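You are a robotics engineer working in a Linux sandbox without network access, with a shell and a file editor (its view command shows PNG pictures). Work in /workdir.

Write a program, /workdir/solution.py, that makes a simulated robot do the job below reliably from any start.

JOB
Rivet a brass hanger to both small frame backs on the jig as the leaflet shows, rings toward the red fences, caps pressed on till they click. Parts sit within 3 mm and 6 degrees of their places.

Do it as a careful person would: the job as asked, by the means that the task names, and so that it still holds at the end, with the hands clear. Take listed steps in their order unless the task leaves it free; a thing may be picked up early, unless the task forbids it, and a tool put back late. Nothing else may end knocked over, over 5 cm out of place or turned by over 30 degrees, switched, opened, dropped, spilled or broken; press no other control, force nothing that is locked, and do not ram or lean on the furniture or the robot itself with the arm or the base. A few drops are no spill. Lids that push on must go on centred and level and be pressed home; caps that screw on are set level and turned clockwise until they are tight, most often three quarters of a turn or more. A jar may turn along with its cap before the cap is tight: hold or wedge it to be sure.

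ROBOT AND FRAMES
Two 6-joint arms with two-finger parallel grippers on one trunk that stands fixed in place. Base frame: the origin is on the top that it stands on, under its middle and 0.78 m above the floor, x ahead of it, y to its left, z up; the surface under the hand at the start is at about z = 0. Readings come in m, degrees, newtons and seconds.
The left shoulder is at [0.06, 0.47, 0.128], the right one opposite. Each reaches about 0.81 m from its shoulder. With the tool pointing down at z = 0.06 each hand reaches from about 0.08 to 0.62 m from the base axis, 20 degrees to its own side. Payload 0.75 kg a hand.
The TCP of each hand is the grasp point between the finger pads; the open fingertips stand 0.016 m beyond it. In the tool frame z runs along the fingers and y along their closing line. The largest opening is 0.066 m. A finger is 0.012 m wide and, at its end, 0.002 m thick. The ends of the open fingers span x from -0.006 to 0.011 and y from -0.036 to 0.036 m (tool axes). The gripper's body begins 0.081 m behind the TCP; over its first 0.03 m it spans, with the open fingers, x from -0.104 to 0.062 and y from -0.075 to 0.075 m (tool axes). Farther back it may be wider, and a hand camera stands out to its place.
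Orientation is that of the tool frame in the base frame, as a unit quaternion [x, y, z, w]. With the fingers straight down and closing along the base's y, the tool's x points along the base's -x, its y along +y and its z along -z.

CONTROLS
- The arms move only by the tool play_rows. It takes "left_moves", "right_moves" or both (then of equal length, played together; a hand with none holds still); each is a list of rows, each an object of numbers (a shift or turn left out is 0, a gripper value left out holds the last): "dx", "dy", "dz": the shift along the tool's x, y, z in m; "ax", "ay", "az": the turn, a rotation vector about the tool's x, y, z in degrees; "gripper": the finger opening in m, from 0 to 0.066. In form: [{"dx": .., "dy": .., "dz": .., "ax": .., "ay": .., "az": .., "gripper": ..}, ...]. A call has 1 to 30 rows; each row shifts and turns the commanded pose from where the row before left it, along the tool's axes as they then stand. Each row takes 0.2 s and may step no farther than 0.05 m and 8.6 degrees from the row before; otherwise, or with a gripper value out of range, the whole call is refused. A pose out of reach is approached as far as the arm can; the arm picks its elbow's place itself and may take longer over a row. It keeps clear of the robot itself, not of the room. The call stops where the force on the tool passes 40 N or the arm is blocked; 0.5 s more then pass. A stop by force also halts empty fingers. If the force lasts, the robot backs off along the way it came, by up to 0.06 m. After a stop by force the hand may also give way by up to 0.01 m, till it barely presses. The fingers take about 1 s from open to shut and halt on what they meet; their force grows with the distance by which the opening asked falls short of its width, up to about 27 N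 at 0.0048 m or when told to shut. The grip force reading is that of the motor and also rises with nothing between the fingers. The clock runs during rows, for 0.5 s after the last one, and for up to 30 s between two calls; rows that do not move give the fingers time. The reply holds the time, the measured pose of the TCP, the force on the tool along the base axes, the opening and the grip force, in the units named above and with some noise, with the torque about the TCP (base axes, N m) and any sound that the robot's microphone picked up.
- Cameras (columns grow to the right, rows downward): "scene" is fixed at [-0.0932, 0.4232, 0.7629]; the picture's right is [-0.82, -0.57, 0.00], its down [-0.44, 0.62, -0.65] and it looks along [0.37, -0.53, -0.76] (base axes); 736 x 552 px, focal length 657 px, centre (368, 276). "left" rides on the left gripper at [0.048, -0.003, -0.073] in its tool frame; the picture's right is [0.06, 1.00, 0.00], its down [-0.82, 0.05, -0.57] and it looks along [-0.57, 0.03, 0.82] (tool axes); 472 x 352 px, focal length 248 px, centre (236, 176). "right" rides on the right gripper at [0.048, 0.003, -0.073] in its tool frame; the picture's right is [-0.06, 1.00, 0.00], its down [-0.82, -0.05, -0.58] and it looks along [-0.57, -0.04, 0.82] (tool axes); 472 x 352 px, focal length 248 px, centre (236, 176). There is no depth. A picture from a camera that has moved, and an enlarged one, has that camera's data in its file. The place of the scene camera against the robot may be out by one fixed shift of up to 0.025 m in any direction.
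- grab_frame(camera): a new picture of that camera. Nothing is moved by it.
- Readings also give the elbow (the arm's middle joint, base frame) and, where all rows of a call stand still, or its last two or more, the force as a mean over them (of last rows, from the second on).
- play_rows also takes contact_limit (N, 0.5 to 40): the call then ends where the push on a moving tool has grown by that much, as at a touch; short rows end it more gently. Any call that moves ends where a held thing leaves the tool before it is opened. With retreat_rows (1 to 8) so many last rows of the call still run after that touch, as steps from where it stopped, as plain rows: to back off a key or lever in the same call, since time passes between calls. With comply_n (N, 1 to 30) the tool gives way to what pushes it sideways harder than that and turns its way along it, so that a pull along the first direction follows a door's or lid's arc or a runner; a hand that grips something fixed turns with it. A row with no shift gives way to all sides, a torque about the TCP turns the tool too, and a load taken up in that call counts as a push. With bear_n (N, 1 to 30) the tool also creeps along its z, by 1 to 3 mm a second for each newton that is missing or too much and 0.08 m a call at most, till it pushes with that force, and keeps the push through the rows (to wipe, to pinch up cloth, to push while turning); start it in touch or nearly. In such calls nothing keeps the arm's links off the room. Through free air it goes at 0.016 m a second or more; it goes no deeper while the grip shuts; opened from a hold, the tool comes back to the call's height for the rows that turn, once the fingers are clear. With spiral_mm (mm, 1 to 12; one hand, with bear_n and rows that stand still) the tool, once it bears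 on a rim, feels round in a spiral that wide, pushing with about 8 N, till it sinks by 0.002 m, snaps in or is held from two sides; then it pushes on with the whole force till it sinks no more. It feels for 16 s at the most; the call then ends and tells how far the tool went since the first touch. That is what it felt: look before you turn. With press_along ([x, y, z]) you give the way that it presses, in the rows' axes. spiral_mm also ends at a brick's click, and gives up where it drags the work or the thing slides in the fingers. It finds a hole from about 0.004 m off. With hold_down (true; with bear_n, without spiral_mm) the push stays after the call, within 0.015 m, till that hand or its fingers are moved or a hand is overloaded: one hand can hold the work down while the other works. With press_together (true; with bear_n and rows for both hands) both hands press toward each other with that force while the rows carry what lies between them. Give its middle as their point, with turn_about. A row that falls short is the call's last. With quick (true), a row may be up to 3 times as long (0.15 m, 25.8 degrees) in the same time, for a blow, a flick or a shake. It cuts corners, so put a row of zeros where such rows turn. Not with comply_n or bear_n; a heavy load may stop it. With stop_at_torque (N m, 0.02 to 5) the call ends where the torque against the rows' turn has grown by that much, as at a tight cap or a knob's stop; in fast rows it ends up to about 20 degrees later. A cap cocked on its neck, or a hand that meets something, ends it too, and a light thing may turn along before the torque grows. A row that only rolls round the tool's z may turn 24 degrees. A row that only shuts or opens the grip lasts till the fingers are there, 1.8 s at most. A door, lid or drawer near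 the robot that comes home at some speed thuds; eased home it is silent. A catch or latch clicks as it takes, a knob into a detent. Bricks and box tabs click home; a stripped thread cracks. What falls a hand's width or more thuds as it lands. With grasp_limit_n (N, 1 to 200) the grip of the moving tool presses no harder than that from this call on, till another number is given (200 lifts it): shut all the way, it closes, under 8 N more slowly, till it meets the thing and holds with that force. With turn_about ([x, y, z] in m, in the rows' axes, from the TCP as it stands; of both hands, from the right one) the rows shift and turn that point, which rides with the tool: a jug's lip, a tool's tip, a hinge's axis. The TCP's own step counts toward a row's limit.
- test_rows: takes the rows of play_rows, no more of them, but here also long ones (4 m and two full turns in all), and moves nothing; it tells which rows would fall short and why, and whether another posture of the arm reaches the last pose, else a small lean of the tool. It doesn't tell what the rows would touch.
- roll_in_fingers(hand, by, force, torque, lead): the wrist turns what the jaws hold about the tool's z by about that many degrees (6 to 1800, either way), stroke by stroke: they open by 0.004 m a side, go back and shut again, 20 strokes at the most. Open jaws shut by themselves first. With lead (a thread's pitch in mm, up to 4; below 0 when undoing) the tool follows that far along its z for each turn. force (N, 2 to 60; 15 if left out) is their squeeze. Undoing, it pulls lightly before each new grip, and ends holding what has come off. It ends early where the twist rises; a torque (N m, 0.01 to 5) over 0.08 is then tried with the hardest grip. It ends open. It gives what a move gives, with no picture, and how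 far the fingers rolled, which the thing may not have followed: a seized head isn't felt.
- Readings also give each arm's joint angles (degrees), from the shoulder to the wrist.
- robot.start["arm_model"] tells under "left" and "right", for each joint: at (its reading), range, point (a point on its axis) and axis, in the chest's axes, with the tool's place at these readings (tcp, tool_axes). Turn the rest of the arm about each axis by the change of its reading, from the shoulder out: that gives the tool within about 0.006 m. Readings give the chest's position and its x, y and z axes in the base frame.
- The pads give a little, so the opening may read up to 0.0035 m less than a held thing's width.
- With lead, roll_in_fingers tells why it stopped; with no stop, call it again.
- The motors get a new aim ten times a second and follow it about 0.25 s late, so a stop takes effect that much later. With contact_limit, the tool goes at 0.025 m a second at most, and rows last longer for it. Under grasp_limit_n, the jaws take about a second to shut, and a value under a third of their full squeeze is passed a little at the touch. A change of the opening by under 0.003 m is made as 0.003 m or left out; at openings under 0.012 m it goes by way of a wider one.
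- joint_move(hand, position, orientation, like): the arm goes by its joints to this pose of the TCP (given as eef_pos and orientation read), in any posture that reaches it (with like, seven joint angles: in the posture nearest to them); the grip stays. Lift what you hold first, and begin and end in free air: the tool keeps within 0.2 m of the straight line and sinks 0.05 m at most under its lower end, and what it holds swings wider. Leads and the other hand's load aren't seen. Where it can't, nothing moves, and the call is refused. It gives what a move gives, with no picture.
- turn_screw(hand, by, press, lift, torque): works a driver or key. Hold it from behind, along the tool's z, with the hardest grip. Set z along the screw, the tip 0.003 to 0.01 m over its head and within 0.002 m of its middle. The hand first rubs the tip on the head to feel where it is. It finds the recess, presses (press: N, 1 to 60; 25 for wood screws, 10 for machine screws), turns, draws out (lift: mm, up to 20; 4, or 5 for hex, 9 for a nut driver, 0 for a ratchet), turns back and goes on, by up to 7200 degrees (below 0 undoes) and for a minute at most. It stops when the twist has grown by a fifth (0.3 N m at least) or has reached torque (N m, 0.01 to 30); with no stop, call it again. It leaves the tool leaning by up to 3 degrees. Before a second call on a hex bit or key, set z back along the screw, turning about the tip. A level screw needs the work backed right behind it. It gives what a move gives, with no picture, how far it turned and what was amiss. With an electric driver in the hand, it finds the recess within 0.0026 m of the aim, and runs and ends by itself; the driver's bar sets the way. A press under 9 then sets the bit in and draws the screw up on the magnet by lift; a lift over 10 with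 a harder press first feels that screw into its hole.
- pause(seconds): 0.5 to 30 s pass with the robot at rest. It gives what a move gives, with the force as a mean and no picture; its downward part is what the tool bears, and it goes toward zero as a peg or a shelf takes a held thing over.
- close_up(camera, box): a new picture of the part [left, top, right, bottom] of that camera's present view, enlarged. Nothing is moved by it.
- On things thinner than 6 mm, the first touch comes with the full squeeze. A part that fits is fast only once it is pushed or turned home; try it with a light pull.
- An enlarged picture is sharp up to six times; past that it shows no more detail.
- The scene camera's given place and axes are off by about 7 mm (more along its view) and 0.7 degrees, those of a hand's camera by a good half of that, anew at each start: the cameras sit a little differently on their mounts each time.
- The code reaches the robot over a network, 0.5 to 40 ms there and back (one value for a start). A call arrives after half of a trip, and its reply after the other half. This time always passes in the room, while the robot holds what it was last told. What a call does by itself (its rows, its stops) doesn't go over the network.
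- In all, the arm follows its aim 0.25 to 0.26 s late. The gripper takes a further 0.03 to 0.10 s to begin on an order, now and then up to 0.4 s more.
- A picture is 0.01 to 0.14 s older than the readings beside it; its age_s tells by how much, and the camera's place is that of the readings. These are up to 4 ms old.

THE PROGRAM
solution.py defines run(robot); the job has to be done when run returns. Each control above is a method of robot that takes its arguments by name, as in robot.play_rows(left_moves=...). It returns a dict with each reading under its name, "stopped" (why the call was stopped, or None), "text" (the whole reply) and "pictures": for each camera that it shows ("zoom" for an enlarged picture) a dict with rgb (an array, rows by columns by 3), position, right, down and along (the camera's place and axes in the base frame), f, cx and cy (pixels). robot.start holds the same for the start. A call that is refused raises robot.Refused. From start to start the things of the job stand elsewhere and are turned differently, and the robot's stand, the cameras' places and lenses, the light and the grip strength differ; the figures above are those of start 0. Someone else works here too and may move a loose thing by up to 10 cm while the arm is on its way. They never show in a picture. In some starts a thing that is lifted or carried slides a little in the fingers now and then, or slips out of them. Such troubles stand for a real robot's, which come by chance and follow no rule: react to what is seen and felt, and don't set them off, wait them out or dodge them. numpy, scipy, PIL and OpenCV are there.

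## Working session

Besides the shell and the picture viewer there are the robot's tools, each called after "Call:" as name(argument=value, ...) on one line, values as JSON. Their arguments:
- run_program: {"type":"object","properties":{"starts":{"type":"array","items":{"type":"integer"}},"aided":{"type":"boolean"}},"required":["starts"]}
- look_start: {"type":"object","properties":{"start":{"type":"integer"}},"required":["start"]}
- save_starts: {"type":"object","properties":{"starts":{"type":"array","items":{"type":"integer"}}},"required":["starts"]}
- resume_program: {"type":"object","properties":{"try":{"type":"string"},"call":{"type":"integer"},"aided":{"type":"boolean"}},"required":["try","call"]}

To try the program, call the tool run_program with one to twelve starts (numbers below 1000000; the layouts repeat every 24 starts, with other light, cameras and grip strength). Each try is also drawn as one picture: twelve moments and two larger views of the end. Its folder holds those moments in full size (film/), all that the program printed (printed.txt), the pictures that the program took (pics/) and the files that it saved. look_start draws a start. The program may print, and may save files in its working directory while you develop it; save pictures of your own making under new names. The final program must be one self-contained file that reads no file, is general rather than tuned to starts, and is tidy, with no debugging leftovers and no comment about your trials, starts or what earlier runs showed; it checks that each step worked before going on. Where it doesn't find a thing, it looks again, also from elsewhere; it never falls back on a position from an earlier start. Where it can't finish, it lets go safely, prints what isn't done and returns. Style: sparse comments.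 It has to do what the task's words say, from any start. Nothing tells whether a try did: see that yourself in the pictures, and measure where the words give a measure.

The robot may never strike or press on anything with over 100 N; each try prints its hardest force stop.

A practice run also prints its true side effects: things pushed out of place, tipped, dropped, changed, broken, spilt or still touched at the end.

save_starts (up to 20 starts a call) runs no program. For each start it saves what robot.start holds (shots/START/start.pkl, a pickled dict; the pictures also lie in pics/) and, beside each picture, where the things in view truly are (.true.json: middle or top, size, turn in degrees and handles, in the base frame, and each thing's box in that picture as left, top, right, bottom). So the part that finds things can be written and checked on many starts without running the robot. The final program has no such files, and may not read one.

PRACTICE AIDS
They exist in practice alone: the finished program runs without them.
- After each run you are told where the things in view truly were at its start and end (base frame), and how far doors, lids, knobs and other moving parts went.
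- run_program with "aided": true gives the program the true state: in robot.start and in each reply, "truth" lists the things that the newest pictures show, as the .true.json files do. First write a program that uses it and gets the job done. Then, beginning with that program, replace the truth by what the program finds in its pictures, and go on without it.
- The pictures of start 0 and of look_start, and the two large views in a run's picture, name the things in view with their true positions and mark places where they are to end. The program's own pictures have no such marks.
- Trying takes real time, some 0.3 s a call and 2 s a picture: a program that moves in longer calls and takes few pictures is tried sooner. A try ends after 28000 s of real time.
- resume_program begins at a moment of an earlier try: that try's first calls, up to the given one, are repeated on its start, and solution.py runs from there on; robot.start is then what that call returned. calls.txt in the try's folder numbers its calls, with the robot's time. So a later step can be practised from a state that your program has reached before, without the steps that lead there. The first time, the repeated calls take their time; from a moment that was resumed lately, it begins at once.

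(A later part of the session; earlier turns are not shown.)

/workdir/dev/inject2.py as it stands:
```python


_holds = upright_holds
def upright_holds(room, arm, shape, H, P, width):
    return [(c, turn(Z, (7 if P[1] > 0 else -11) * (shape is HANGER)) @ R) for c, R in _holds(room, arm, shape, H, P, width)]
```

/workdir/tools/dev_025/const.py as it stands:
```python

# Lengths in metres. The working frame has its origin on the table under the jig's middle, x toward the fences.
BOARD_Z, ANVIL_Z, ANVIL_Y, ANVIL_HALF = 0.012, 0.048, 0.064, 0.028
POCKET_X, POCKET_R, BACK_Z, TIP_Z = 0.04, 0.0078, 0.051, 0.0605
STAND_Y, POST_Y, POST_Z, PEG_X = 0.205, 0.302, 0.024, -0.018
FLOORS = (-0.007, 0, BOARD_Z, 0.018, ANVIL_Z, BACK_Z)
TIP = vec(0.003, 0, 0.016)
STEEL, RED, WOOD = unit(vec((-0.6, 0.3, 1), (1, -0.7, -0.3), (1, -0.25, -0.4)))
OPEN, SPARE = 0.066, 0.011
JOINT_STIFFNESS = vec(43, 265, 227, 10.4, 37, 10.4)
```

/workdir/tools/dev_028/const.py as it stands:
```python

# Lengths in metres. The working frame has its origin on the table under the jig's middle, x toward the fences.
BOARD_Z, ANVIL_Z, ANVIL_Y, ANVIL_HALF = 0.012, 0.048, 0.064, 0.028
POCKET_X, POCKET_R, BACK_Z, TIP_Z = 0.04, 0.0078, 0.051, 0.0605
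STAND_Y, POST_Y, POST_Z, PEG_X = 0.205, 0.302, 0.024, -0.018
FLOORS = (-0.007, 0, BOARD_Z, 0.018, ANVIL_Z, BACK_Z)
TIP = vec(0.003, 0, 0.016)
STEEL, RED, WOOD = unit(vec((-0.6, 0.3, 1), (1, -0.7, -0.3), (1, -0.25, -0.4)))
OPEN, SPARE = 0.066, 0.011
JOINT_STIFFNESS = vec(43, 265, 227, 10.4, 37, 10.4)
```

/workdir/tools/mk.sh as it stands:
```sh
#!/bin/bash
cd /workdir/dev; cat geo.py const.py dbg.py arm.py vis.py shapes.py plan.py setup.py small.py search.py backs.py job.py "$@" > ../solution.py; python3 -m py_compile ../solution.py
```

```bash
cd /workdir && cat dev/small.py
```

```text
LEVEL = (0.002, 0.002, 0.0001, 1e-5, 1e-5, 1e-5)
FLAT = (0.003, 0.003, 0.0001, 0.002, 0.002, 0.1)
PLUMB = (0.003, 0.003, 0.001, 0.002, 0.002, 0.1)
FREE = (0.003, 0.003, 0.003, 0.1, 0.1, 0.1)


def tilt(T):
    return np.degrees(np.arccos(np.clip(T[2, 2], -1, 1)))


def lies(T):
    return abs(T[2, 2]) < 0.7


def heading(v):
    return np.degrees(np.arctan2(v[1], v[0]))


def watch(arm, shape, T, span, spread=FLAT, turns=(0,)):
    view = arm.zoom(apply(T, shape.middle), 1.1 * shape.radius + span)
    score, T = recognise(view, shape, [T @ pose(turn(Z, a), np.zeros(3)) for a in turns], span, spread)
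    keep_view("watch", view, (shape.name, T, score))
    return score, T


def look_at(room, P, reach, arms=None, yaws=(-40, -90, 0, 90, -140, 45), leans=(0, 20, 40), along=0):
    """Bring the nearest camera that can get there to a fresh view of a place; gives its arm."""
    for arm in sorted(arms or room.arms, key=lambda arm: np.linalg.norm(arm.tool()[:3, 3] - P)):
        for lean, yaw in itertools.product(leans, yaws):
            T = aimed(arm, facing(along + arm.sign * yaw, lean), P, reach)
            fresh = np.linalg.norm(gap(arm.tool(), T)[3:]) > 0.1
            if fresh and room.in_sight((T @ arm.mount)[:3, 3], P[None] + 0.002 * Z)[0] and room.visit(arm, T):
                return arm
    raise Trouble("there is no place to look from")


def strain(room, arm, T, width, margin):
    """How awkward a pose is for precise work, 0 at best; None where it will not do."""
    free = room.hand_room(T, width, floor=False)
    q = arm.posture(T) if free > margin else None
    if q is None or q[2] < 0.6 or arm.solve(shifted(T, 0.035 * Z), q) is None or room.arm_room(arm, q) < 0.005:
        return None
    elbow = np.interp(q[2], (0.6, 0.8, 1, 2.5, 3), (2.8, 0.4, 0, 0, 2.5))
    return max(0, 1 - free / 0.008) ** 2 * 3 + elbow + max(0, 0.6 - q[4]) * 2 + 0.05 * abs(q[5])


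def endwise(T, R):
    return abs(T[:3, 2] @ R[:, 1]) > 0.7


def slant(T, R):
    return np.degrees(np.arccos(np.clip(-R[:, 2] @ T[:3, 2], -1, 1)))


def waist_of(shape, T, R):
    """The two rims between which fingers with axes R hold a part; a rivet is taken by its head from that side."""
    return shape.profile[1:3] if shape is RIVET and slant(T, R) > 132 else shape.waist


def girth(shape, T, R):
    return 0.018 if shape is HANGER else shape.profile[-1, 1] if endwise(T, R) else 2 * waist_of(shape, T, R)[0, 0]


def pinch(shape, T, R):
    """The tool pose with axes R whose fingertips best cover the waist of a part at T, and how well (0 to 1)."""
    if shape is HANGER:
        return tip_at(R, apply(T, (0.011, 0, -0.0025 * (abs(T[2, 3] - POST_Z) < 0.003)))), 1
    (radius, s0), (_, s1) = waist_of(shape, T, R)
    P = apply(T, shape.points)
    waist = apply(T, np.outer(np.linspace(s0, s1, 12), Z))
    wider = P[np.hypot(*shape.points[:, :2].T) > radius + 0.001][:0 if endwise(T, R) else None]
    lowest = P[:, 2].min() + (0.0025 if not lies(T) else 0 if len(wider) else 0.0015) + 0.005 * abs(R[2, 0])
    ahead, heights = np.meshgrid(np.arange(-0.008, 0.0081, 0.0005), lowest + np.arange(0, 0.006, 0.0005))
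    tips = waist.mean(0) * (1, 1, 0) + np.outer(ahead, np.cross(R[:, 1], Z)) + np.outer(heights, Z)

    def depth(points):
        x, _, z = np.moveaxis((points - tips[:, None]) @ R, -1, 0)
        return np.minimum(-z, 0.005 - 0.36 * z - np.abs(x))

    cover = np.sqrt(np.clip(depth(waist) / 0.006, 0, 1)).mean(1)
    if len(wider):
        cover *= depth(wider).max(1) < (-0.0022 if lies(T) else -0.003)
    return tip_at(R, tips[cover.argmax()]), cover.max()


def beside(shape, H, R, P):
    """The tool pose from which the camera sees P past the held part."""
    return tip_at(R, P + 0.018 * Z - unit(R[:, 0] * (1, 1, 0)) * (0.017 if shape is HANGER else 0.013), H[:3, 3])


def upright_holds(room, arm, shape, H, P, width):
    """The tool axes with which a held part can be stood upright at P, each after its strain, the best first."""
    level = rot(np.cross(H[:3, 2], Z) * np.radians(tilt(H)) / max(1e-9, np.hypot(*H[:2, 2])))
    holds = [H[:3, :3].T] if shape is HANGER else [turn(Z, yaw) @ level for yaw in range(0, 360, 15)]
    options = [(strain(room, arm, tip_at(R, P, H[:3, 3]), width + SPARE, 0.0003), R) for R in holds
               if R[2, 2] < -0.6 and arm.posture(beside(shape, H, R, P)) is not None]
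    return sorted((o for o in options if o[0] is not None), key=lambda o: o[0])


def squeeze_in(room, shape, T, G):
    """The opening and the shift off centre with which the fingers get down beside a part, and the cost; or None."""
    R = G[:3, :3]
    width, extent = girth(shape, T, R), 2 * np.abs(apply(inv(G) @ T, shape.points)[:, 1]).max() * lies(T)
    for spare, aside, cost in ((SPARE, 0, 0), (0.005, 0, 2), (0.005, 0.0025, 3), (0.005, -0.0025, 3)):
        opening, shift = max(width + spare, extent + 0.003), aside * np.cross(R[:, 1], Z)
        if room.hand_room(shifted(G, shift), opening, floor=False) > spare / 8:
            return opening, shift, cost
    return None


def grasps(room, arm, shape, T, P):
    """Ways to take a part that is bound for P, with their cost; if it isn't upright, so that the wrist can right it."""
    if shape is HANGER:
        ways = itertools.product([heading(T[:3, 0])], range(-20, 21, 10))
    elif lies(T):
        ways = itertools.product(heading(T[:3, 2]) + np.arange(0, 360, 15), range(-45, 46, 5))
    else:
        ways = itertools.product(range(0, 360, 15), (-45, -35, -25, -12, 0, 12, 25, 35, 45))
    C, onward = apply(T, shape.middle), {}
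    for R in itertools.starmap(facing, ways):
        G, cover = pinch(shape, T, R)
        eye = (shifted(G, 0.01 * Z) @ arm.mount)[:3, 3]
        fit = cover > 0.15 and room.in_sight(eye, C[None])[0] and squeeze_in(room, shape, T, G)
        cost = strain(room, arm, shifted(G, fit[1]), fit[0], 0) if fit else None
        if cost is not None:
            H, askew = inv(G) @ T, np.arcsin(min(1, abs(R[:, 1] @ T[:3, 2])))
            lean = tuple(np.round(H[:3, 2], 1))
            if lean not in onward:
                onward[lean] = min([4] + [o[0] for o in upright_holds(room, arm, shape, H, P, girth(shape, T, R))])
            cost += fit[2] + onward[lean] + 3 * sum(abs(line @ R[:, 1]) > 0.85 for line in room.missed(C))
            cost += slant(T, R) / 30 + max(0, 0.5 - cover) * 4
            cost += 8 * np.sin(askew) + 12 * max(0, np.sin(2 * askew) - 0.5)
            yield cost, arm, R, *fit[:2]


def in_hand(arm, level=None):
    """Look where the held part is now, for it may slide or swing between the pads, or stand on something at a level."""
    (shape, H), tool = arm.held, arm.tool()
    if arm.width < 0.003:
        raise Trouble(f"the {shape.name} has left the hand")
    T, C = tool @ H, apply(tool @ H, shape.middle)
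    view = arm.zoom(C, 1.1 * shape.radius + 0.004)
    fits = [recognise(view, shape, [T], 0.004, LEVEL)]
    others = [] if level is None else [([shifted(T, (level - T[2, 3]) * Z)], LEVEL, 0.05)]
    if shape is not RIVET:
        swing, lead = (48, 0.06) if shape is CAP else (24, 0.14)
        swung = [tip_at(turn(tool[:3, 1], a) @ T[:3, :3], C, shape.middle) for a in range(-swing, swing + 1, 8)]
        others.append((swung, FREE, lead))
    for guesses, spread, lead in others:
        score, seen = recognise(view, shape, guesses, 0.004, spread)
        fits.append(((score - lead) * (score > 0.4), seen))
    score, T = max(fits, key=lambda f: f[0])
    keep_view("watch", view, (shape.name, T, score))
    log("in hand", np.round([f[0] for f in fits], 2), arm.width, gap(H, inv(tool) @ T)[:3] * 1e3, round(tilt(T)), truth_near(arm.robot, apply(T, shape.middle)), round(apply(T, shape.middle)[2] * 1e3))
    if score > 0.25 and abs(gap(H, inv(tool) @ T)[1]) < 0.002:
        arm.held = shape, inv(tool) @ T
    return arm.held[1]


def pick(room, shape, T, P):
    """Take a small part, rather with the hand on the side of its goal P; gives the arm that has it."""
    options = [o for arm in room.arms for o in grasps(room, arm, shape, T, P)]
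    options.sort(key=lambda o: o[0] + (o[1].sign * P[1] < 0) * (1 if P[1] > 0 else 5))
    C = room.trail = apply(T, shape.middle)
    higher = (0, 0.0015, -0.001)[len(room.missed(C)) % 3]
    for _, arm, R, opening, shift in options[:30]:
        G, width = shifted(pinch(shape, T, R)[0], shift), girth(shape, T, R)
        room.park(room.other(arm))
        if room.reach(arm, shifted(G, 0.022 * Z), G, grip=opening):
            break
    else:
        room.misses.append((C, np.zeros(3)))
        raise Trouble(f"the {shape.name} is out of reach")
    room.misses.append((C, R[:, 1]))
    on_floor = abs(apply(G, TIP)[2] - room.level(apply(G, TIP))) < 0.001 + 0.005 * abs(R[2, 0])
    score, seen = watch(arm, shape, T, 0.006, FLAT if lies(T) else PLUMB)
    log("pick", arm.side, shape.name, round(tilt(T)), round(heading(-R[:, 0])), round(180 - tilt(pose(R, Z))), endwise(T, R), round(opening * 1e3), shift * 1e3, "seen", round(score, 2), gap(T, seen)[:3] * 1e3)
    if score < 0.2:
        raise Trouble(f"the {shape.name} is no longer where it was")
    if lies(T) or shape is HANGER:
        R = turn(Z, np.degrees(gap(T, seen)[5])) @ R
    G = shifted(pinch(shape, seen, R)[0], shift + higher * Z)
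    at = arm.poise(G, TIP, 0.004, 8e-4)
    arm.follow([at(0.002), at(-0.0012 * on_floor)], free=False)
    log("at", gap(G, arm.tool())[:3] * 1e3)
    if abs(arm.grip(0, 15) + 0.001 - width) > 0.002:
        log("width", arm.width)
        release(arm)
        raise Trouble(f"the fingers missed the {shape.name}")
    H = inv(arm.tool()) @ seen
    across = H[:3, 1 if shape is HANGER else 2]
    wanted = np.sign(across[1]) * Y if shape is HANGER or endwise(T, R) else unit(across * (1, 0, 1))
    waist = 0.011 * X if shape is HANGER else waist_of(shape, T, R)[:, 1].mean() * Z
    arm.held = shape, tip_at(rot(np.cross(across, wanted)) @ H[:3, :3], apply(H, waist) * (1, 0, 1), waist)
    in_hand(arm)
    arm.move(shifted(arm.tool(), 0.025 * Z), 0.01)
    in_hand(arm)
    room.misses.pop()
    return arm


def release(arm):
    arm.grip(min(OPEN, arm.width + SPARE))
    arm.held = None
    arm.move(shifted(arm.tool(), 0.022 * Z), 0.008)


def set_aright(room, arm, spots):
    """Put a held part down as nearly upright as the wrist allows, or else lying so that the next grip can right it."""
    (shape, H), options, width = arm.held, [], arm.width + SPARE
    for P, yaw, lean in itertools.product(spots, range(0, 360, 15), range(-60, 61, 10)):
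        R = facing(yaw, lean)
        T = pose(R, np.zeros(3)) @ H
        stands = tilt(T) < shape.topples
        if not stands and abs(tilt(T) - shape.lying) > 25:
            continue
        low = min(apply(T, shape.points)[:, 2].min(), (finger_points(width) @ R[2]).min())
        G = pose(R, P + (0.0008 - low) * Z - apply(T, shape.middle) * (1, 1, 0))
        rest = shifted(shape.resting(np.eye(3) if stands else turn(Z, heading(T[:3, 2])) @ turn(Y, shape.lying)), P)
        cost = strain(room, arm, G, width, 0.0003)
        if cost is not None and not stands:
            again = [strain(room, arm, pinch(shape, rest, facing(heading(T[:3, 2]) + a, b))[0], width, 0.0003)
                     for a, b in ((0, -40), (180, 40))]
            cost += 8 + min([5] + [more for more in again if more is not None])
        if cost is not None:
            options.append((cost + abs(tilt(T) - tilt(rest)) / 15, G, rest))
    for _, G, rest in sorted(options, key=lambda o: o[0])[:12]:
        if room.reach(arm, shifted(G, 0.015 * Z), G):
            break
    else:
        raise Trouble(f"no way to turn the {shape.name} over")
    at = arm.poise(G, TIP, 0.003, 0.001)
    arm.follow([at(0.001), at(0)], free=False)
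    log("aright", round(tilt(arm.tool() @ H)), rest[:3, 3], gap(G, arm.tool())[:3] * 1e3)
    room.trail = apply(rest, shape.middle)
    release(arm)
    return rest


def set_on(room, arm, mark, T, depth):
    """Find a mark near T, lower the held part along its axis to some depth below it, and let go."""
    for _ in range(4):
        (shape, H), P = arm.held, T[:3, 3]
        for _, R in upright_holds(room, arm, shape, H, P - (depth - 0.002 * (shape is HANGER)) * Z, arm.width)[:8]:
            if room.reach(arm, beside(shape, H, R, P), tip_at(R, P, H[:3, 3])):
                break
        else:
            raise Trouble(f"the {shape.name} cannot be brought to its place in this grip")
        score, seen = watch(arm, mark, T, 0.004, LEVEL)
        log("target", round(score, 2), gap(T, seen)[:3] * 1e3)
        if score < 0.25:
            raise Trouble(f"the {mark.name} is not to be seen")
        P = room.trail = seen[:3, 3]
        H = in_hand(arm)
        if tilt(R @ H[:3, :3]) > 7:
            continue
        origin = H[:3, 3]
        arm.move(tip_at(R, P + 0.009 * Z, origin), 0.01)
        at = arm.poise(tip_at(R, P, origin), origin, 0.002, 5e-4)
        arm.follow([at(-h) for h in np.linspace(0, depth, 4)], free=False)
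        short = apply(arm.tool(), origin)[2] - P[2] + depth
        if mark is STUB and 0.002 < short < depth - 0.001:
            arm.follow([at(-depth - 0.002)], free=False)
        now = arm.tool() @ (in_hand(arm, P[2]) if mark is STUB else H)
        off = now[:3, 3] - P
        log("down", round(short * 1e3, 1), off * 1e3, round(tilt(now)), arm.force)
        if np.hypot(*off[:2]) < (0.0015 if mark is POCKET else 0.003 * (off[2] < -0.5 * depth and tilt(now) < 12)):
            return release(arm)
        arm.move(shifted(arm.tool(), 0.015 * Z), 0.005)
        in_hand(arm)
    raise Trouble(f"the {shape.name} does not go on")
```

```bash
cd /workdir && tools/mk.sh inject2.py && OMP_NUM_THREADS=1 python3 tools/mock.py 12 2>&1 | tail -8
```

```text
Not done on the left: hanger on the rivet, cap on the rivet, cap pressed home.
Not done on the right: hanger on the rivet, cap on the rivet, cap pressed home.
time 120.55805253982544
```

Call:
run_program(starts=[156,139,151], aided=true)

```text
start 156: the program ran to its end; ended at 944 s after 485 calls; force stops 0; side effects: none; picture: runs/030_start156/film.png
truly, at the start (base frame, m): small frame back middle [0.335, 0.145, 0.05], turned -90.0 degrees; brass hanger middle [0.334, 0.242, 0.027], turned -90.0 degrees; press rivet middle [0.244, -0.411, 0.007], turned 113.0 degrees; small frame back middle [0.335, -0.265, 0.05], turned 90.0 degrees; brass hanger middle [0.333, -0.362, 0.027], turned -90.0 degrees; rivet cap middle [0.471, 0.098, 0.017], turned -10.0 degrees; rivet cap middle [0.47, -0.124, 0.017], turned -69.0 degrees; riveting jig middle [0.335, -0.06, 0.035], turned -90.0 degrees; riveting board middle [0.335, -0.06, 0.024], turned -90.0 degrees; rubber stamp middle [0.26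, 0.34, 0.039], turned -75.0 degrees; riveting leaflet middle [0.59, -0.16, 0.133], turned -90.0 degrees; mortar crumb middle [0.487, 0.209, -0.004], turned -90.0 degrees; tile shard middle [0.441, 0.403, -0.004], turned -90.0 degrees; tile shard middle [0.562, 0.117, -0.004], turned -90.0 degrees; ink pad middle [0.29, 0.49, 0.008], turned -90.0 degrees; mortar lump middle [0.495, 0.409, -0.002], turned -90.0 degrees
truly, at the end (base frame, m): small frame back middle [0.335, 0.004, 0.05], turned -89.0 degrees; brass hanger middle [0.392, 0.004, 0.054], turned -91.0 degrees; small frame back middle [0.335, -0.124, 0.05], turned -90.0 degrees; brass hanger middle [0.392, -0.123, 0.054], turned -87.0 degrees; rivet cap middle [0.375, 0.004, 0.058], turned -26.0 degrees; rivet cap middle [0.376, -0.124, 0.058], turned 157.0 degrees; rubber stamp middle [0.26, 0.34, 0.039], turned -75.0 degrees; ink pad middle [0.29, 0.49, 0.008], turned -90.0 degrees; tile shard middle [0.441, 0.403, -0.004], turned -90.0 degrees; mortar lump middle [0.447, 0.474, 0.004], turned -90.0 degrees; mortar lump middle [0.495, 0.409, -0.002], turned -90.0 degrees; wooden caddy middle [0.53, -0.523, 0.033], turned -66.0 degrees; picture hanger middle [0.55, -0.447, 0.013], turned 147.0 degrees; picture hanger ring middle [0.556, -0.457, 0.02], turned to 26.2 degrees (shut 0.0, open 100.0); picture hanger ring middle [0.554, -0.472, 0.021], turned to 29.6 degrees (shut 0.0, open 100.0); picture hanger middle [0.554, -0.472, 0.016], turned 166.0 degrees
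truly, parts that move: picture hanger ring turns from 0 (shut) to 100 (open) degrees: 26.2 at the start, 26.2 to 26.2 on the way, 26.2 at the end; picture hanger ring turns from 0 (shut) to 100 (open) degrees: 29.6 at the start, 29.6 to 29.6 on the way, 29.6 at the end; picture hanger ring turns from 0 (shut) to 100 (open) degrees: 26.2 at the start, 26.2 to 26.2 on the way, 26.2 at the end

start 139: the program ran to its end; ended at 969 s after 491 calls; force stops 0; side effects: none; picture: runs/030_start139/film.png
truly, at the start (base frame, m): press rivet middle [0.217, 0.227, 0.019], turned -108.0 degrees; small frame back middle [0.335, 0.145, 0.05], turned -90.0 degrees; brass hanger middle [0.334, 0.242, 0.027], turned -90.0 degrees; press rivet middle [0.319, -0.437, 0.007], turned 124.0 degrees; small frame back middle [0.335, -0.265, 0.05], turned 90.0 degrees; brass hanger middle [0.333, -0.362, 0.027], turned -90.0 degrees; rivet cap middle [0.466, 0.195, 0.017], turned -119.0 degrees; rivet cap middle [0.464, -0.174, 0.017], turned -138.0 degrees; rubber stamp middle [0.26, 0.34, 0.039], turned -75.0 degrees; riveting jig middle [0.335, -0.06, 0.035], turned -90.0 degrees; tile shard middle [0.441, 0.403, -0.004], turned -90.0 degrees; riveting board middle [0.335, -0.06, 0.024], turned -90.0 degrees; mortar crumb middle [0.487, 0.209, -0.004], turned -90.0 degrees; mortar lump middle [0.495, 0.409, -0.002], turned -90.0 degrees; mortar lump middle [0.447, 0.474, 0.004], turned -90.0 degrees; ink pad middle [0.29, 0.49, 0.008], turned -90.0 degrees
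truly, at the end (base frame, m): small frame back middle [0.334, 0.004, 0.05], turned -88.0 degrees; brass hanger middle [0.391, 0.005, 0.054], turned -91.0 degrees; small frame back middle [0.335, -0.124, 0.05], turned -88.0 degrees; brass hanger middle [0.391, -0.124, 0.054], turned -91.0 degrees; rivet cap middle [0.375, 0.005, 0.058], turned 75.0 degrees; rivet cap middle [0.374, -0.123, 0.058], turned 87.0 degrees; rubber stamp middle [0.26, 0.34, 0.039], turned -75.0 degrees; wooden caddy middle [0.53, -0.523, 0.033], turned -66.0 degrees; wire spool middle [0.509, -0.592, 0.015], turned -70.0 degrees; picture hanger middle [0.569, -0.46, 0.017], turned -90.0 degrees; mortar crumb middle [0.487, 0.209, -0.004], turned -90.0 degrees; wood offcut middle [0.551, -0.564, 0.014], turned -78.0 degrees; riveting jig middle [0.335, -0.06, 0.035], turned -90.0 degrees; riveting board middle [0.335, -0.06, 0.024], turned -90.0 degrees; pencil stub middle [0.587, -0.582, 0.01], turned 119.0 degrees; riveting leaflet middle [0.59, -0.16, 0.133], turned -90.0 degrees

start 151: the program ran to its end; ended at 1066 s after 568 calls; force stops 0; side effects: none; picture: runs/030_start151/film.png
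truly, at the start (base frame, m): press rivet middle [0.197, 0.021, 0.019], turned 74.0 degrees; small frame back middle [0.335, 0.145, 0.05], turned -90.0 degrees; brass hanger middle [0.334, 0.242, 0.027], turned -90.0 degrees; press rivet middle [0.201, -0.099, 0.019], turned -51.0 degrees; small frame back middle [0.335, -0.265, 0.05], turned 90.0 degrees; brass hanger middle [0.333, -0.362, 0.027], turned -90.0 degrees; rivet cap middle [0.484, 0.087, 0.005], turned -95.0 degrees; rivet cap middle [0.405, -0.208, 0.017], turned 82.0 degrees; riveting jig middle [0.335, -0.06, 0.035], turned -90.0 degrees; riveting board middle [0.335, -0.06, 0.024], turned -90.0 degrees; rubber stamp middle [0.26, 0.34, 0.039], turned -75.0 degrees; mortar crumb middle [0.487, 0.209, -0.004], turned -90.0 degrees; riveting leaflet middle [0.59, -0.16, 0.133], turned -90.0 degrees; tile shard middle [0.562, 0.117, -0.004], turned -90.0 degrees; tile shard middle [0.441, 0.403, -0.004], turned -90.0 degrees; mortar lump middle [0.495, 0.409, -0.002], turned -90.0 degrees
truly, at the end (base frame, m): small frame back middle [0.334, 0.004, 0.05], turned -88.0 degrees; brass hanger middle [0.391, 0.006, 0.054], turned -87.0 degrees; small frame back middle [0.334, -0.126, 0.05], turned -86.0 degrees; brass hanger middle [0.391, -0.124, 0.054], turned -91.0 degrees; rivet cap middle [0.375, 0.005, 0.058], turned -158.0 degrees; rivet cap middle [0.374, -0.124, 0.058], turned 35.0 degrees; rubber stamp middle [0.26, 0.34, 0.039], turned -75.0 degrees; ink pad middle [0.29, 0.49, 0.008], turned -90.0 degrees; tile shard middle [0.441, 0.403, -0.004], turned -90.0 degrees; split rivet middle [0.45, -0.492, 0.015], turned 66.0 degrees; split rivet middle [0.453, -0.5, 0.012], turned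 -124.0 degrees; split rivet middle [0.448, -0.509, 0.013], turned 47.0 degrees; mortar lump middle [0.447, 0.474, 0.004], turned -90.0 degrees; split rivet middle [0.466, -0.497, 0.012], turned 140.0 degrees; split rivet middle [0.472, -0.497, 0.014], turned 159.0 degrees; split rivet middle [0.464, -0.516, 0.014], turned -159.0 degrees
the left arm was stopped: out of reach
```

```bash
cd /workdir && for s in 156 139 151; do echo == $s; grep -E "square|inspect (brass )?hanger|TROUBLE|inspect back|END|-----" runs/030_start$s/printed.txt | cut -c1-200; done
```

```text
== 156
== 139
== 151
```

View /workdir/runs/030_start151/film.png

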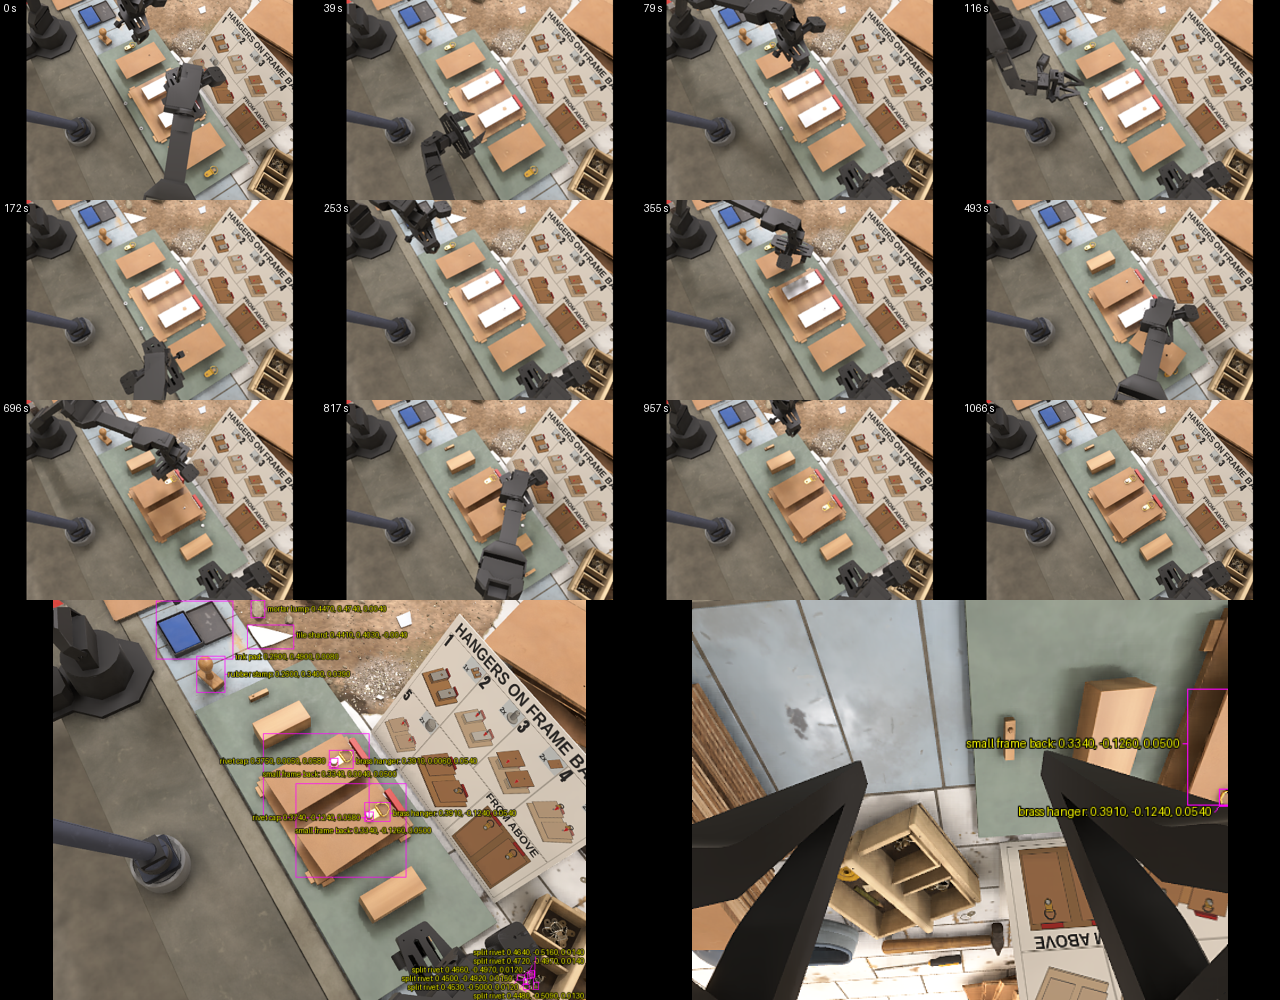

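```bash
cd /workdir && cat tools/lg.sh; ls runs/030_start151 | head -20; for s in 156 139 151; do echo == $s; tools/lg.sh 030 $s | grep -E "square|inspect.*hanger|TROUBLE|inspect back|END|-----" | cut -c1-200; done
```

```text
#!/bin/bash
r=$1; shift
for s in "$@"; do echo "== $s"; grep -v "sight \|resync\|offsets\|skip\|^  File\|^    \|^Traceback\|^$" /workdir/runs/${r}_start$s/log.txt | cut -c1-200; done
calls.txt
film
film.png
kept.pkl
log.txt
pics
printed.txt
record.pkl
solution.py
== 156
[68] ----- set_rivet -1
[103] ----- set_rivet 1
[148] ----- set_back 1
[200] inspect back 0.76 [-1.14 -1.59 -0.19] [1.06 0.3  0.47] 0.9
[200] ----- set_back -1
[278] inspect back 0.76 [-1.75  0.59  0.64] [-1.12 -0.12 -0.61] 0.89
[278] ----- set_hanger 1
[283] inspect hanger 0.72 [-0.18  0.27  0.1 ] [-0.03  0.   -0.05]
[308] inspect hanger 0.64 [ 0.62 -0.73 -0.11] [-0.04 -0.    6.35]
[321] square [ 1.35 -0.71  0.64] 0.0279 [ 0.21  0.   -0.98]
[328] inspect hanger 0.67 [ 0.42 -1.47 -0.06] [-0.02  0.   -0.9 ]
[332] inspect hanger 0.64 [-0.18 -0.98  0.4 ] [ 0.29  0.56 -0.12]
[332] ----- set_hanger -1
[337] inspect hanger 0.75 [0.08 0.   0.01] [-0.    0.02 -0.29]
[362] inspect hanger 0.67 [-0.31  1.19 -0.03] [ -0.01   0.02 -11.29]
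[367] square [-0.14  0.54 -0.27] 0.0279 [ 0.  0. -1.]
[372] inspect hanger 0.67 [-0.49  0.87 -0.05] [-0.01  0.01  1.59]
[375] inspect hanger 0.67 [-0.48  1.13 -0.38] [-1.08  0.82  2.49]
[375] ----- set_cap -1
[409] ----- press_cap -1
[425] ----- set_cap 1
[463] ----- press_cap 1
[485] END {1: [], -1: []}
== 139
[69] ----- set_rivet -1
[102] ----- set_rivet 1
[140] ----- set_back 1
[193] inspect back 0.8 [-1.01 -2.14  0.43] [ 0.47 -0.02  1.04] 0.91
[193] ----- set_back -1
[273] inspect back 0.73 [-1.78  1.46  0.99] [-1.25  0.17 -0.54] 0.89
[273] ----- set_hanger 1
[278] inspect hanger 0.7 [ 0.24 -0.09  0.01] [-0.01  0.02  0.01]
[303] inspect hanger 0.65 [-0.63  0.1  -0.13] [-0.03 -0.02  4.98]
[312] square [-0.19 -0.98  0.85] 0.0278 [ 0.21  0.   -0.98]
[319] inspect hanger 0.66 [-0.89 -0.38 -0.07] [-0.02 -0.02 -1.89]
[324] inspect hanger 0.53 [-0.74 -1.73 -0.04] [-0.47 -0.56 -1.44]
[324] ----- set_hanger -1
[330] inspect hanger 0.73 [0.16 0.02 0.04] [ 0.01  0.03 -0.41]
[354] inspect hanger 0.67 [-0.84  0.99 -0.06] [ -0.01   0.02 -11.68]
[364] square [ 0.75 -0.09 -0.27] 0.0278 [ 0.  0. -1.]
[369] inspect hanger 0.64 [ 0.09  1.09 -0.1 ] [-0.02  0.03  2.49]
[375] square [ 1.02 -0.2  -0.13] 0.0278 [ 0.  0. -1.]
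[380] inspect hanger 0.64 [-0.28 -0.08 -0.07] [-0.01  0.01 -0.28]
[383] inspect hanger 0.64 [-0.41  0.11 -0.5 ] [-1.22  1.5   0.79]
[383] ----- set_cap -1
[418] ----- press_cap -1
[435] ----- set_cap 1
[472] ----- press_cap 1
[491] END {1: [], -1: []}
== 151
[71] ----- set_rivet -1
[119] ----- set_rivet 1
[175] ----- set_back 1
[232] inspect back 0.69 [-1.65 -1.19  0.31] [1.31 0.07 1.15] 0.89
[232] ----- set_back -1
[308] inspect back 0.74 [-2.23  1.04  1.16] [-1.63  0.04 -0.55] 0.88
[308] ----- set_hanger 1
[313] inspect hanger 0.69 [0.46 0.17 0.09] [-0.02  0.01  0.25]
[339] inspect hanger 0.65 [-0.27 -1.23 -0.02] [-0.01  0.    6.04]
[355] square [-0.7  -0.51  0.39] 0.0279 [ 0.21  0.   -0.98]
[362] inspect hanger 0.65 [-1.06 -1.4  -0.09] [-0.02 -0.01 -2.8 ]
[372] square [0.69 0.35 0.54] 0.0279 [ 0.21  0.   -0.98]
[379] inspect hanger 0.67 [-1.05  0.78 -0.06] [-0.02  0.    1.78]
[382] inspect hanger 0.62 [-1.17  1.16 -0.02] [-0.44  1.56  2.68]
[382] ----- set_hanger -1
[387] inspect hanger 0.73 [0.2  0.01 0.1 ] [ 0.02  0.01 -0.55]
[413] inspect hanger 0.67 [ 0.05  0.54 -0.01] [ -0.01   0.01 -13.16]
[424] square [ 2.05 -2.64 -0.31] 0.0282 [ 0.  0. -1.]
[429] inspect hanger 0.65 [-0.72 -0.18 -0.03] [-0.01  0.02 -7.57]
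[436] square [ 1.23  0.55 -0.21] 0.0279 [ 0.  0. -1.]
[441] inspect hanger 0.66 [-1.13  0.75 -0.  ] [-0.    0.01 -1.  ]
[444] inspect hanger 0.68 [-1.7   1.16 -0.25] [-0.29  0.37 -0.86]
[444] ----- set_cap -1
[480] ----- press_cap -1
[498] ----- set_cap 1
[539] ----- press_cap 1
[557] TROUBLE the left arm was stopped: out of reach ['cap_is_home', 'cap_is_set', 'see_cap', 'inspect', 'look_at', 'visit', 'reach', 'follow']
[568] END {1: [], -1: []}
```

```bash
cd /workdir && cat tools/track.py; cat tools/truth.py; cat dev/dbg.py
```

```text
import os; os.environ['MODS']='geo const arm'
exec(open('/workdir/tools/lib.py').read())
run,name=sys.argv[1:3]; lo,hi=(map(int,sys.argv[3:5]) if len(sys.argv)>3 else (0,99999))
R=unpickle(f'/workdir/runs/{run}/record.pkl'); jig=np.array([o for o in R[0]['truth'] if o['name']=='riveting jig'][0]['centre'])*(1,1,0)
seen={}
for i in range(1,len(R)):
    if not R[i][2].get('pictures') or not lo<=i<=hi: continue
    for o in R[i][2].get('truth') or []:
        if o['name']==name: seen.setdefault((tuple(((o['centre']-jig)*1e3).round().astype(int).tolist()),o['tilt'],o.get('yaw')),[]).append(i)
for k,v in seen.items(): print(k,v[:3],'..',v[-1],len(v))
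import json,glob,numpy as np
def truth(s):
    out={}
    for f in glob.glob(f'/workdir/shots/{s}/pics/*.true.json'):
        t=json.load(open(f))
        for o in (t if isinstance(t,list) else t.get('things',t)):
            out[(o['name'],tuple(o.get('centre',o.get('top',[0]))))]=o
    return list(out.values())
if __name__=='__main__':
    names=set()
    for s in range(24):
        T=truth(s); names|={o['name'] for o in T}
        j=np.array([o['centre'] for o in T if o['name']=='riveting jig'][0])*(1,1,0)
        print(s,int(j[0]*1e3),' '.join(f"{o['name'].split()[-1][0]}{tuple(int(round(v)) for v in (np.array(o['centre'])-j)*1e3)}{'/'+str(o['tilt']) if o['tilt'] else ''}".replace(' ','') for o in sorted(T,key=lambda o:o['name']) if o['name'] in('press rivet',)))
    print(names)


import pickle, time, traceback
np.set_printoptions(precision=2, suppress=True, linewidth=200)
LOGFILE, RECORD = [], []
def log(*a):
    if not LOGFILE: LOGFILE.append(open('log.txt', 'w'))
    print(f"[{len(RECORD)}]", *a, file=LOGFILE[0], flush=True)


class Recorder:
    def __init__(self, robot):
        self.robot, self.start, self.Refused, self.truth = robot, robot.start, robot.Refused, robot.start.get("truth")
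        self.file, self.seen = open("record.pkl", "wb"), {}
        pickle.dump(robot.start, self.file)

    def __getattr__(self, name):
        def call(**k):
            reply = getattr(self.robot, name)(**k)
            RECORD.append(name)
            light = dict(reply, pictures={n: dict(p, rgb=None) for n, p in (reply.get("pictures") or {}).items()})
            pickle.dump((name, k, light), self.file); self.file.flush()
            self.truth = reply.get("truth") or self.truth
            for o in reply.get("truth") or []:
                self.seen = {k: v for k, v in self.seen.items() if k[0] != o["name"] or np.linalg.norm(np.subtract(k[1], o["centre"])) > 0.01}
                self.seen[o["name"], tuple(o["centre"])] = o
            if reply.get("stopped") or reply.get("heard"):
                log("REPLY", reply.get("stopped"), reply.get("heard"))
            return reply
        return call


def keep(name, thing):
    with open("kept.pkl", "ab") as f:
        pickle.dump((len(RECORD), name, thing), f)


def keep_view(name, view, extra=None):
    keep(name, (dict(vars(view), rgb=cv2.imencode('.png', view.rgb.astype(np.uint8))[1]), extra))


KNOWN = {}
def true_things(robot, *names):
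    jig = np.array([o for o in robot.start["truth"] if o["name"] == "riveting jig"][0]["centre"]) * (1, 1, 0)
    for o in robot.start["truth"] * (not KNOWN) + robot.truth:
        KNOWN[o["name"], tuple(np.round(o["centre"], 2))] = o
    return [(o, np.array(o["centre"]) - jig) for o in KNOWN.values() if o["name"] in names]


SEEN = {}
def truth_near(robot, C):
    if not robot.start.get("truth"):
        return ""
    jig = np.array([o for o in robot.start["truth"] if o["name"] == "riveting jig"][0]["centre"]) * (1, 1, 0)
    things = [(np.linalg.norm((np.array(o["centre"]) - jig - C)[:2]), o) for o in robot.seen.values() if o["name"] in ("press rivet", "rivet cap", "brass hanger")]
    d, o = min(things, key=lambda t: t[0], default=(1, None))
    return f"{o['name'].split()[1]} z{o['centre'][2] * 1e3:.0f} t{o['tilt']} d{d * 1e3:.0f}" if d < 0.015 else "-"


def diagnose(arm, view, shape, T):
    score, F = recognise(view, shape, [T], 0.003, FREE)
    return f"free {score:.2f} {gap(T, F)[:3] * 1e3} {np.degrees(gap(T, F)[3:]).round()} {truth_near(arm.robot, apply(T, shape.middle))} z{apply(T, shape.middle)[2] * 1e3:.0f}"
```

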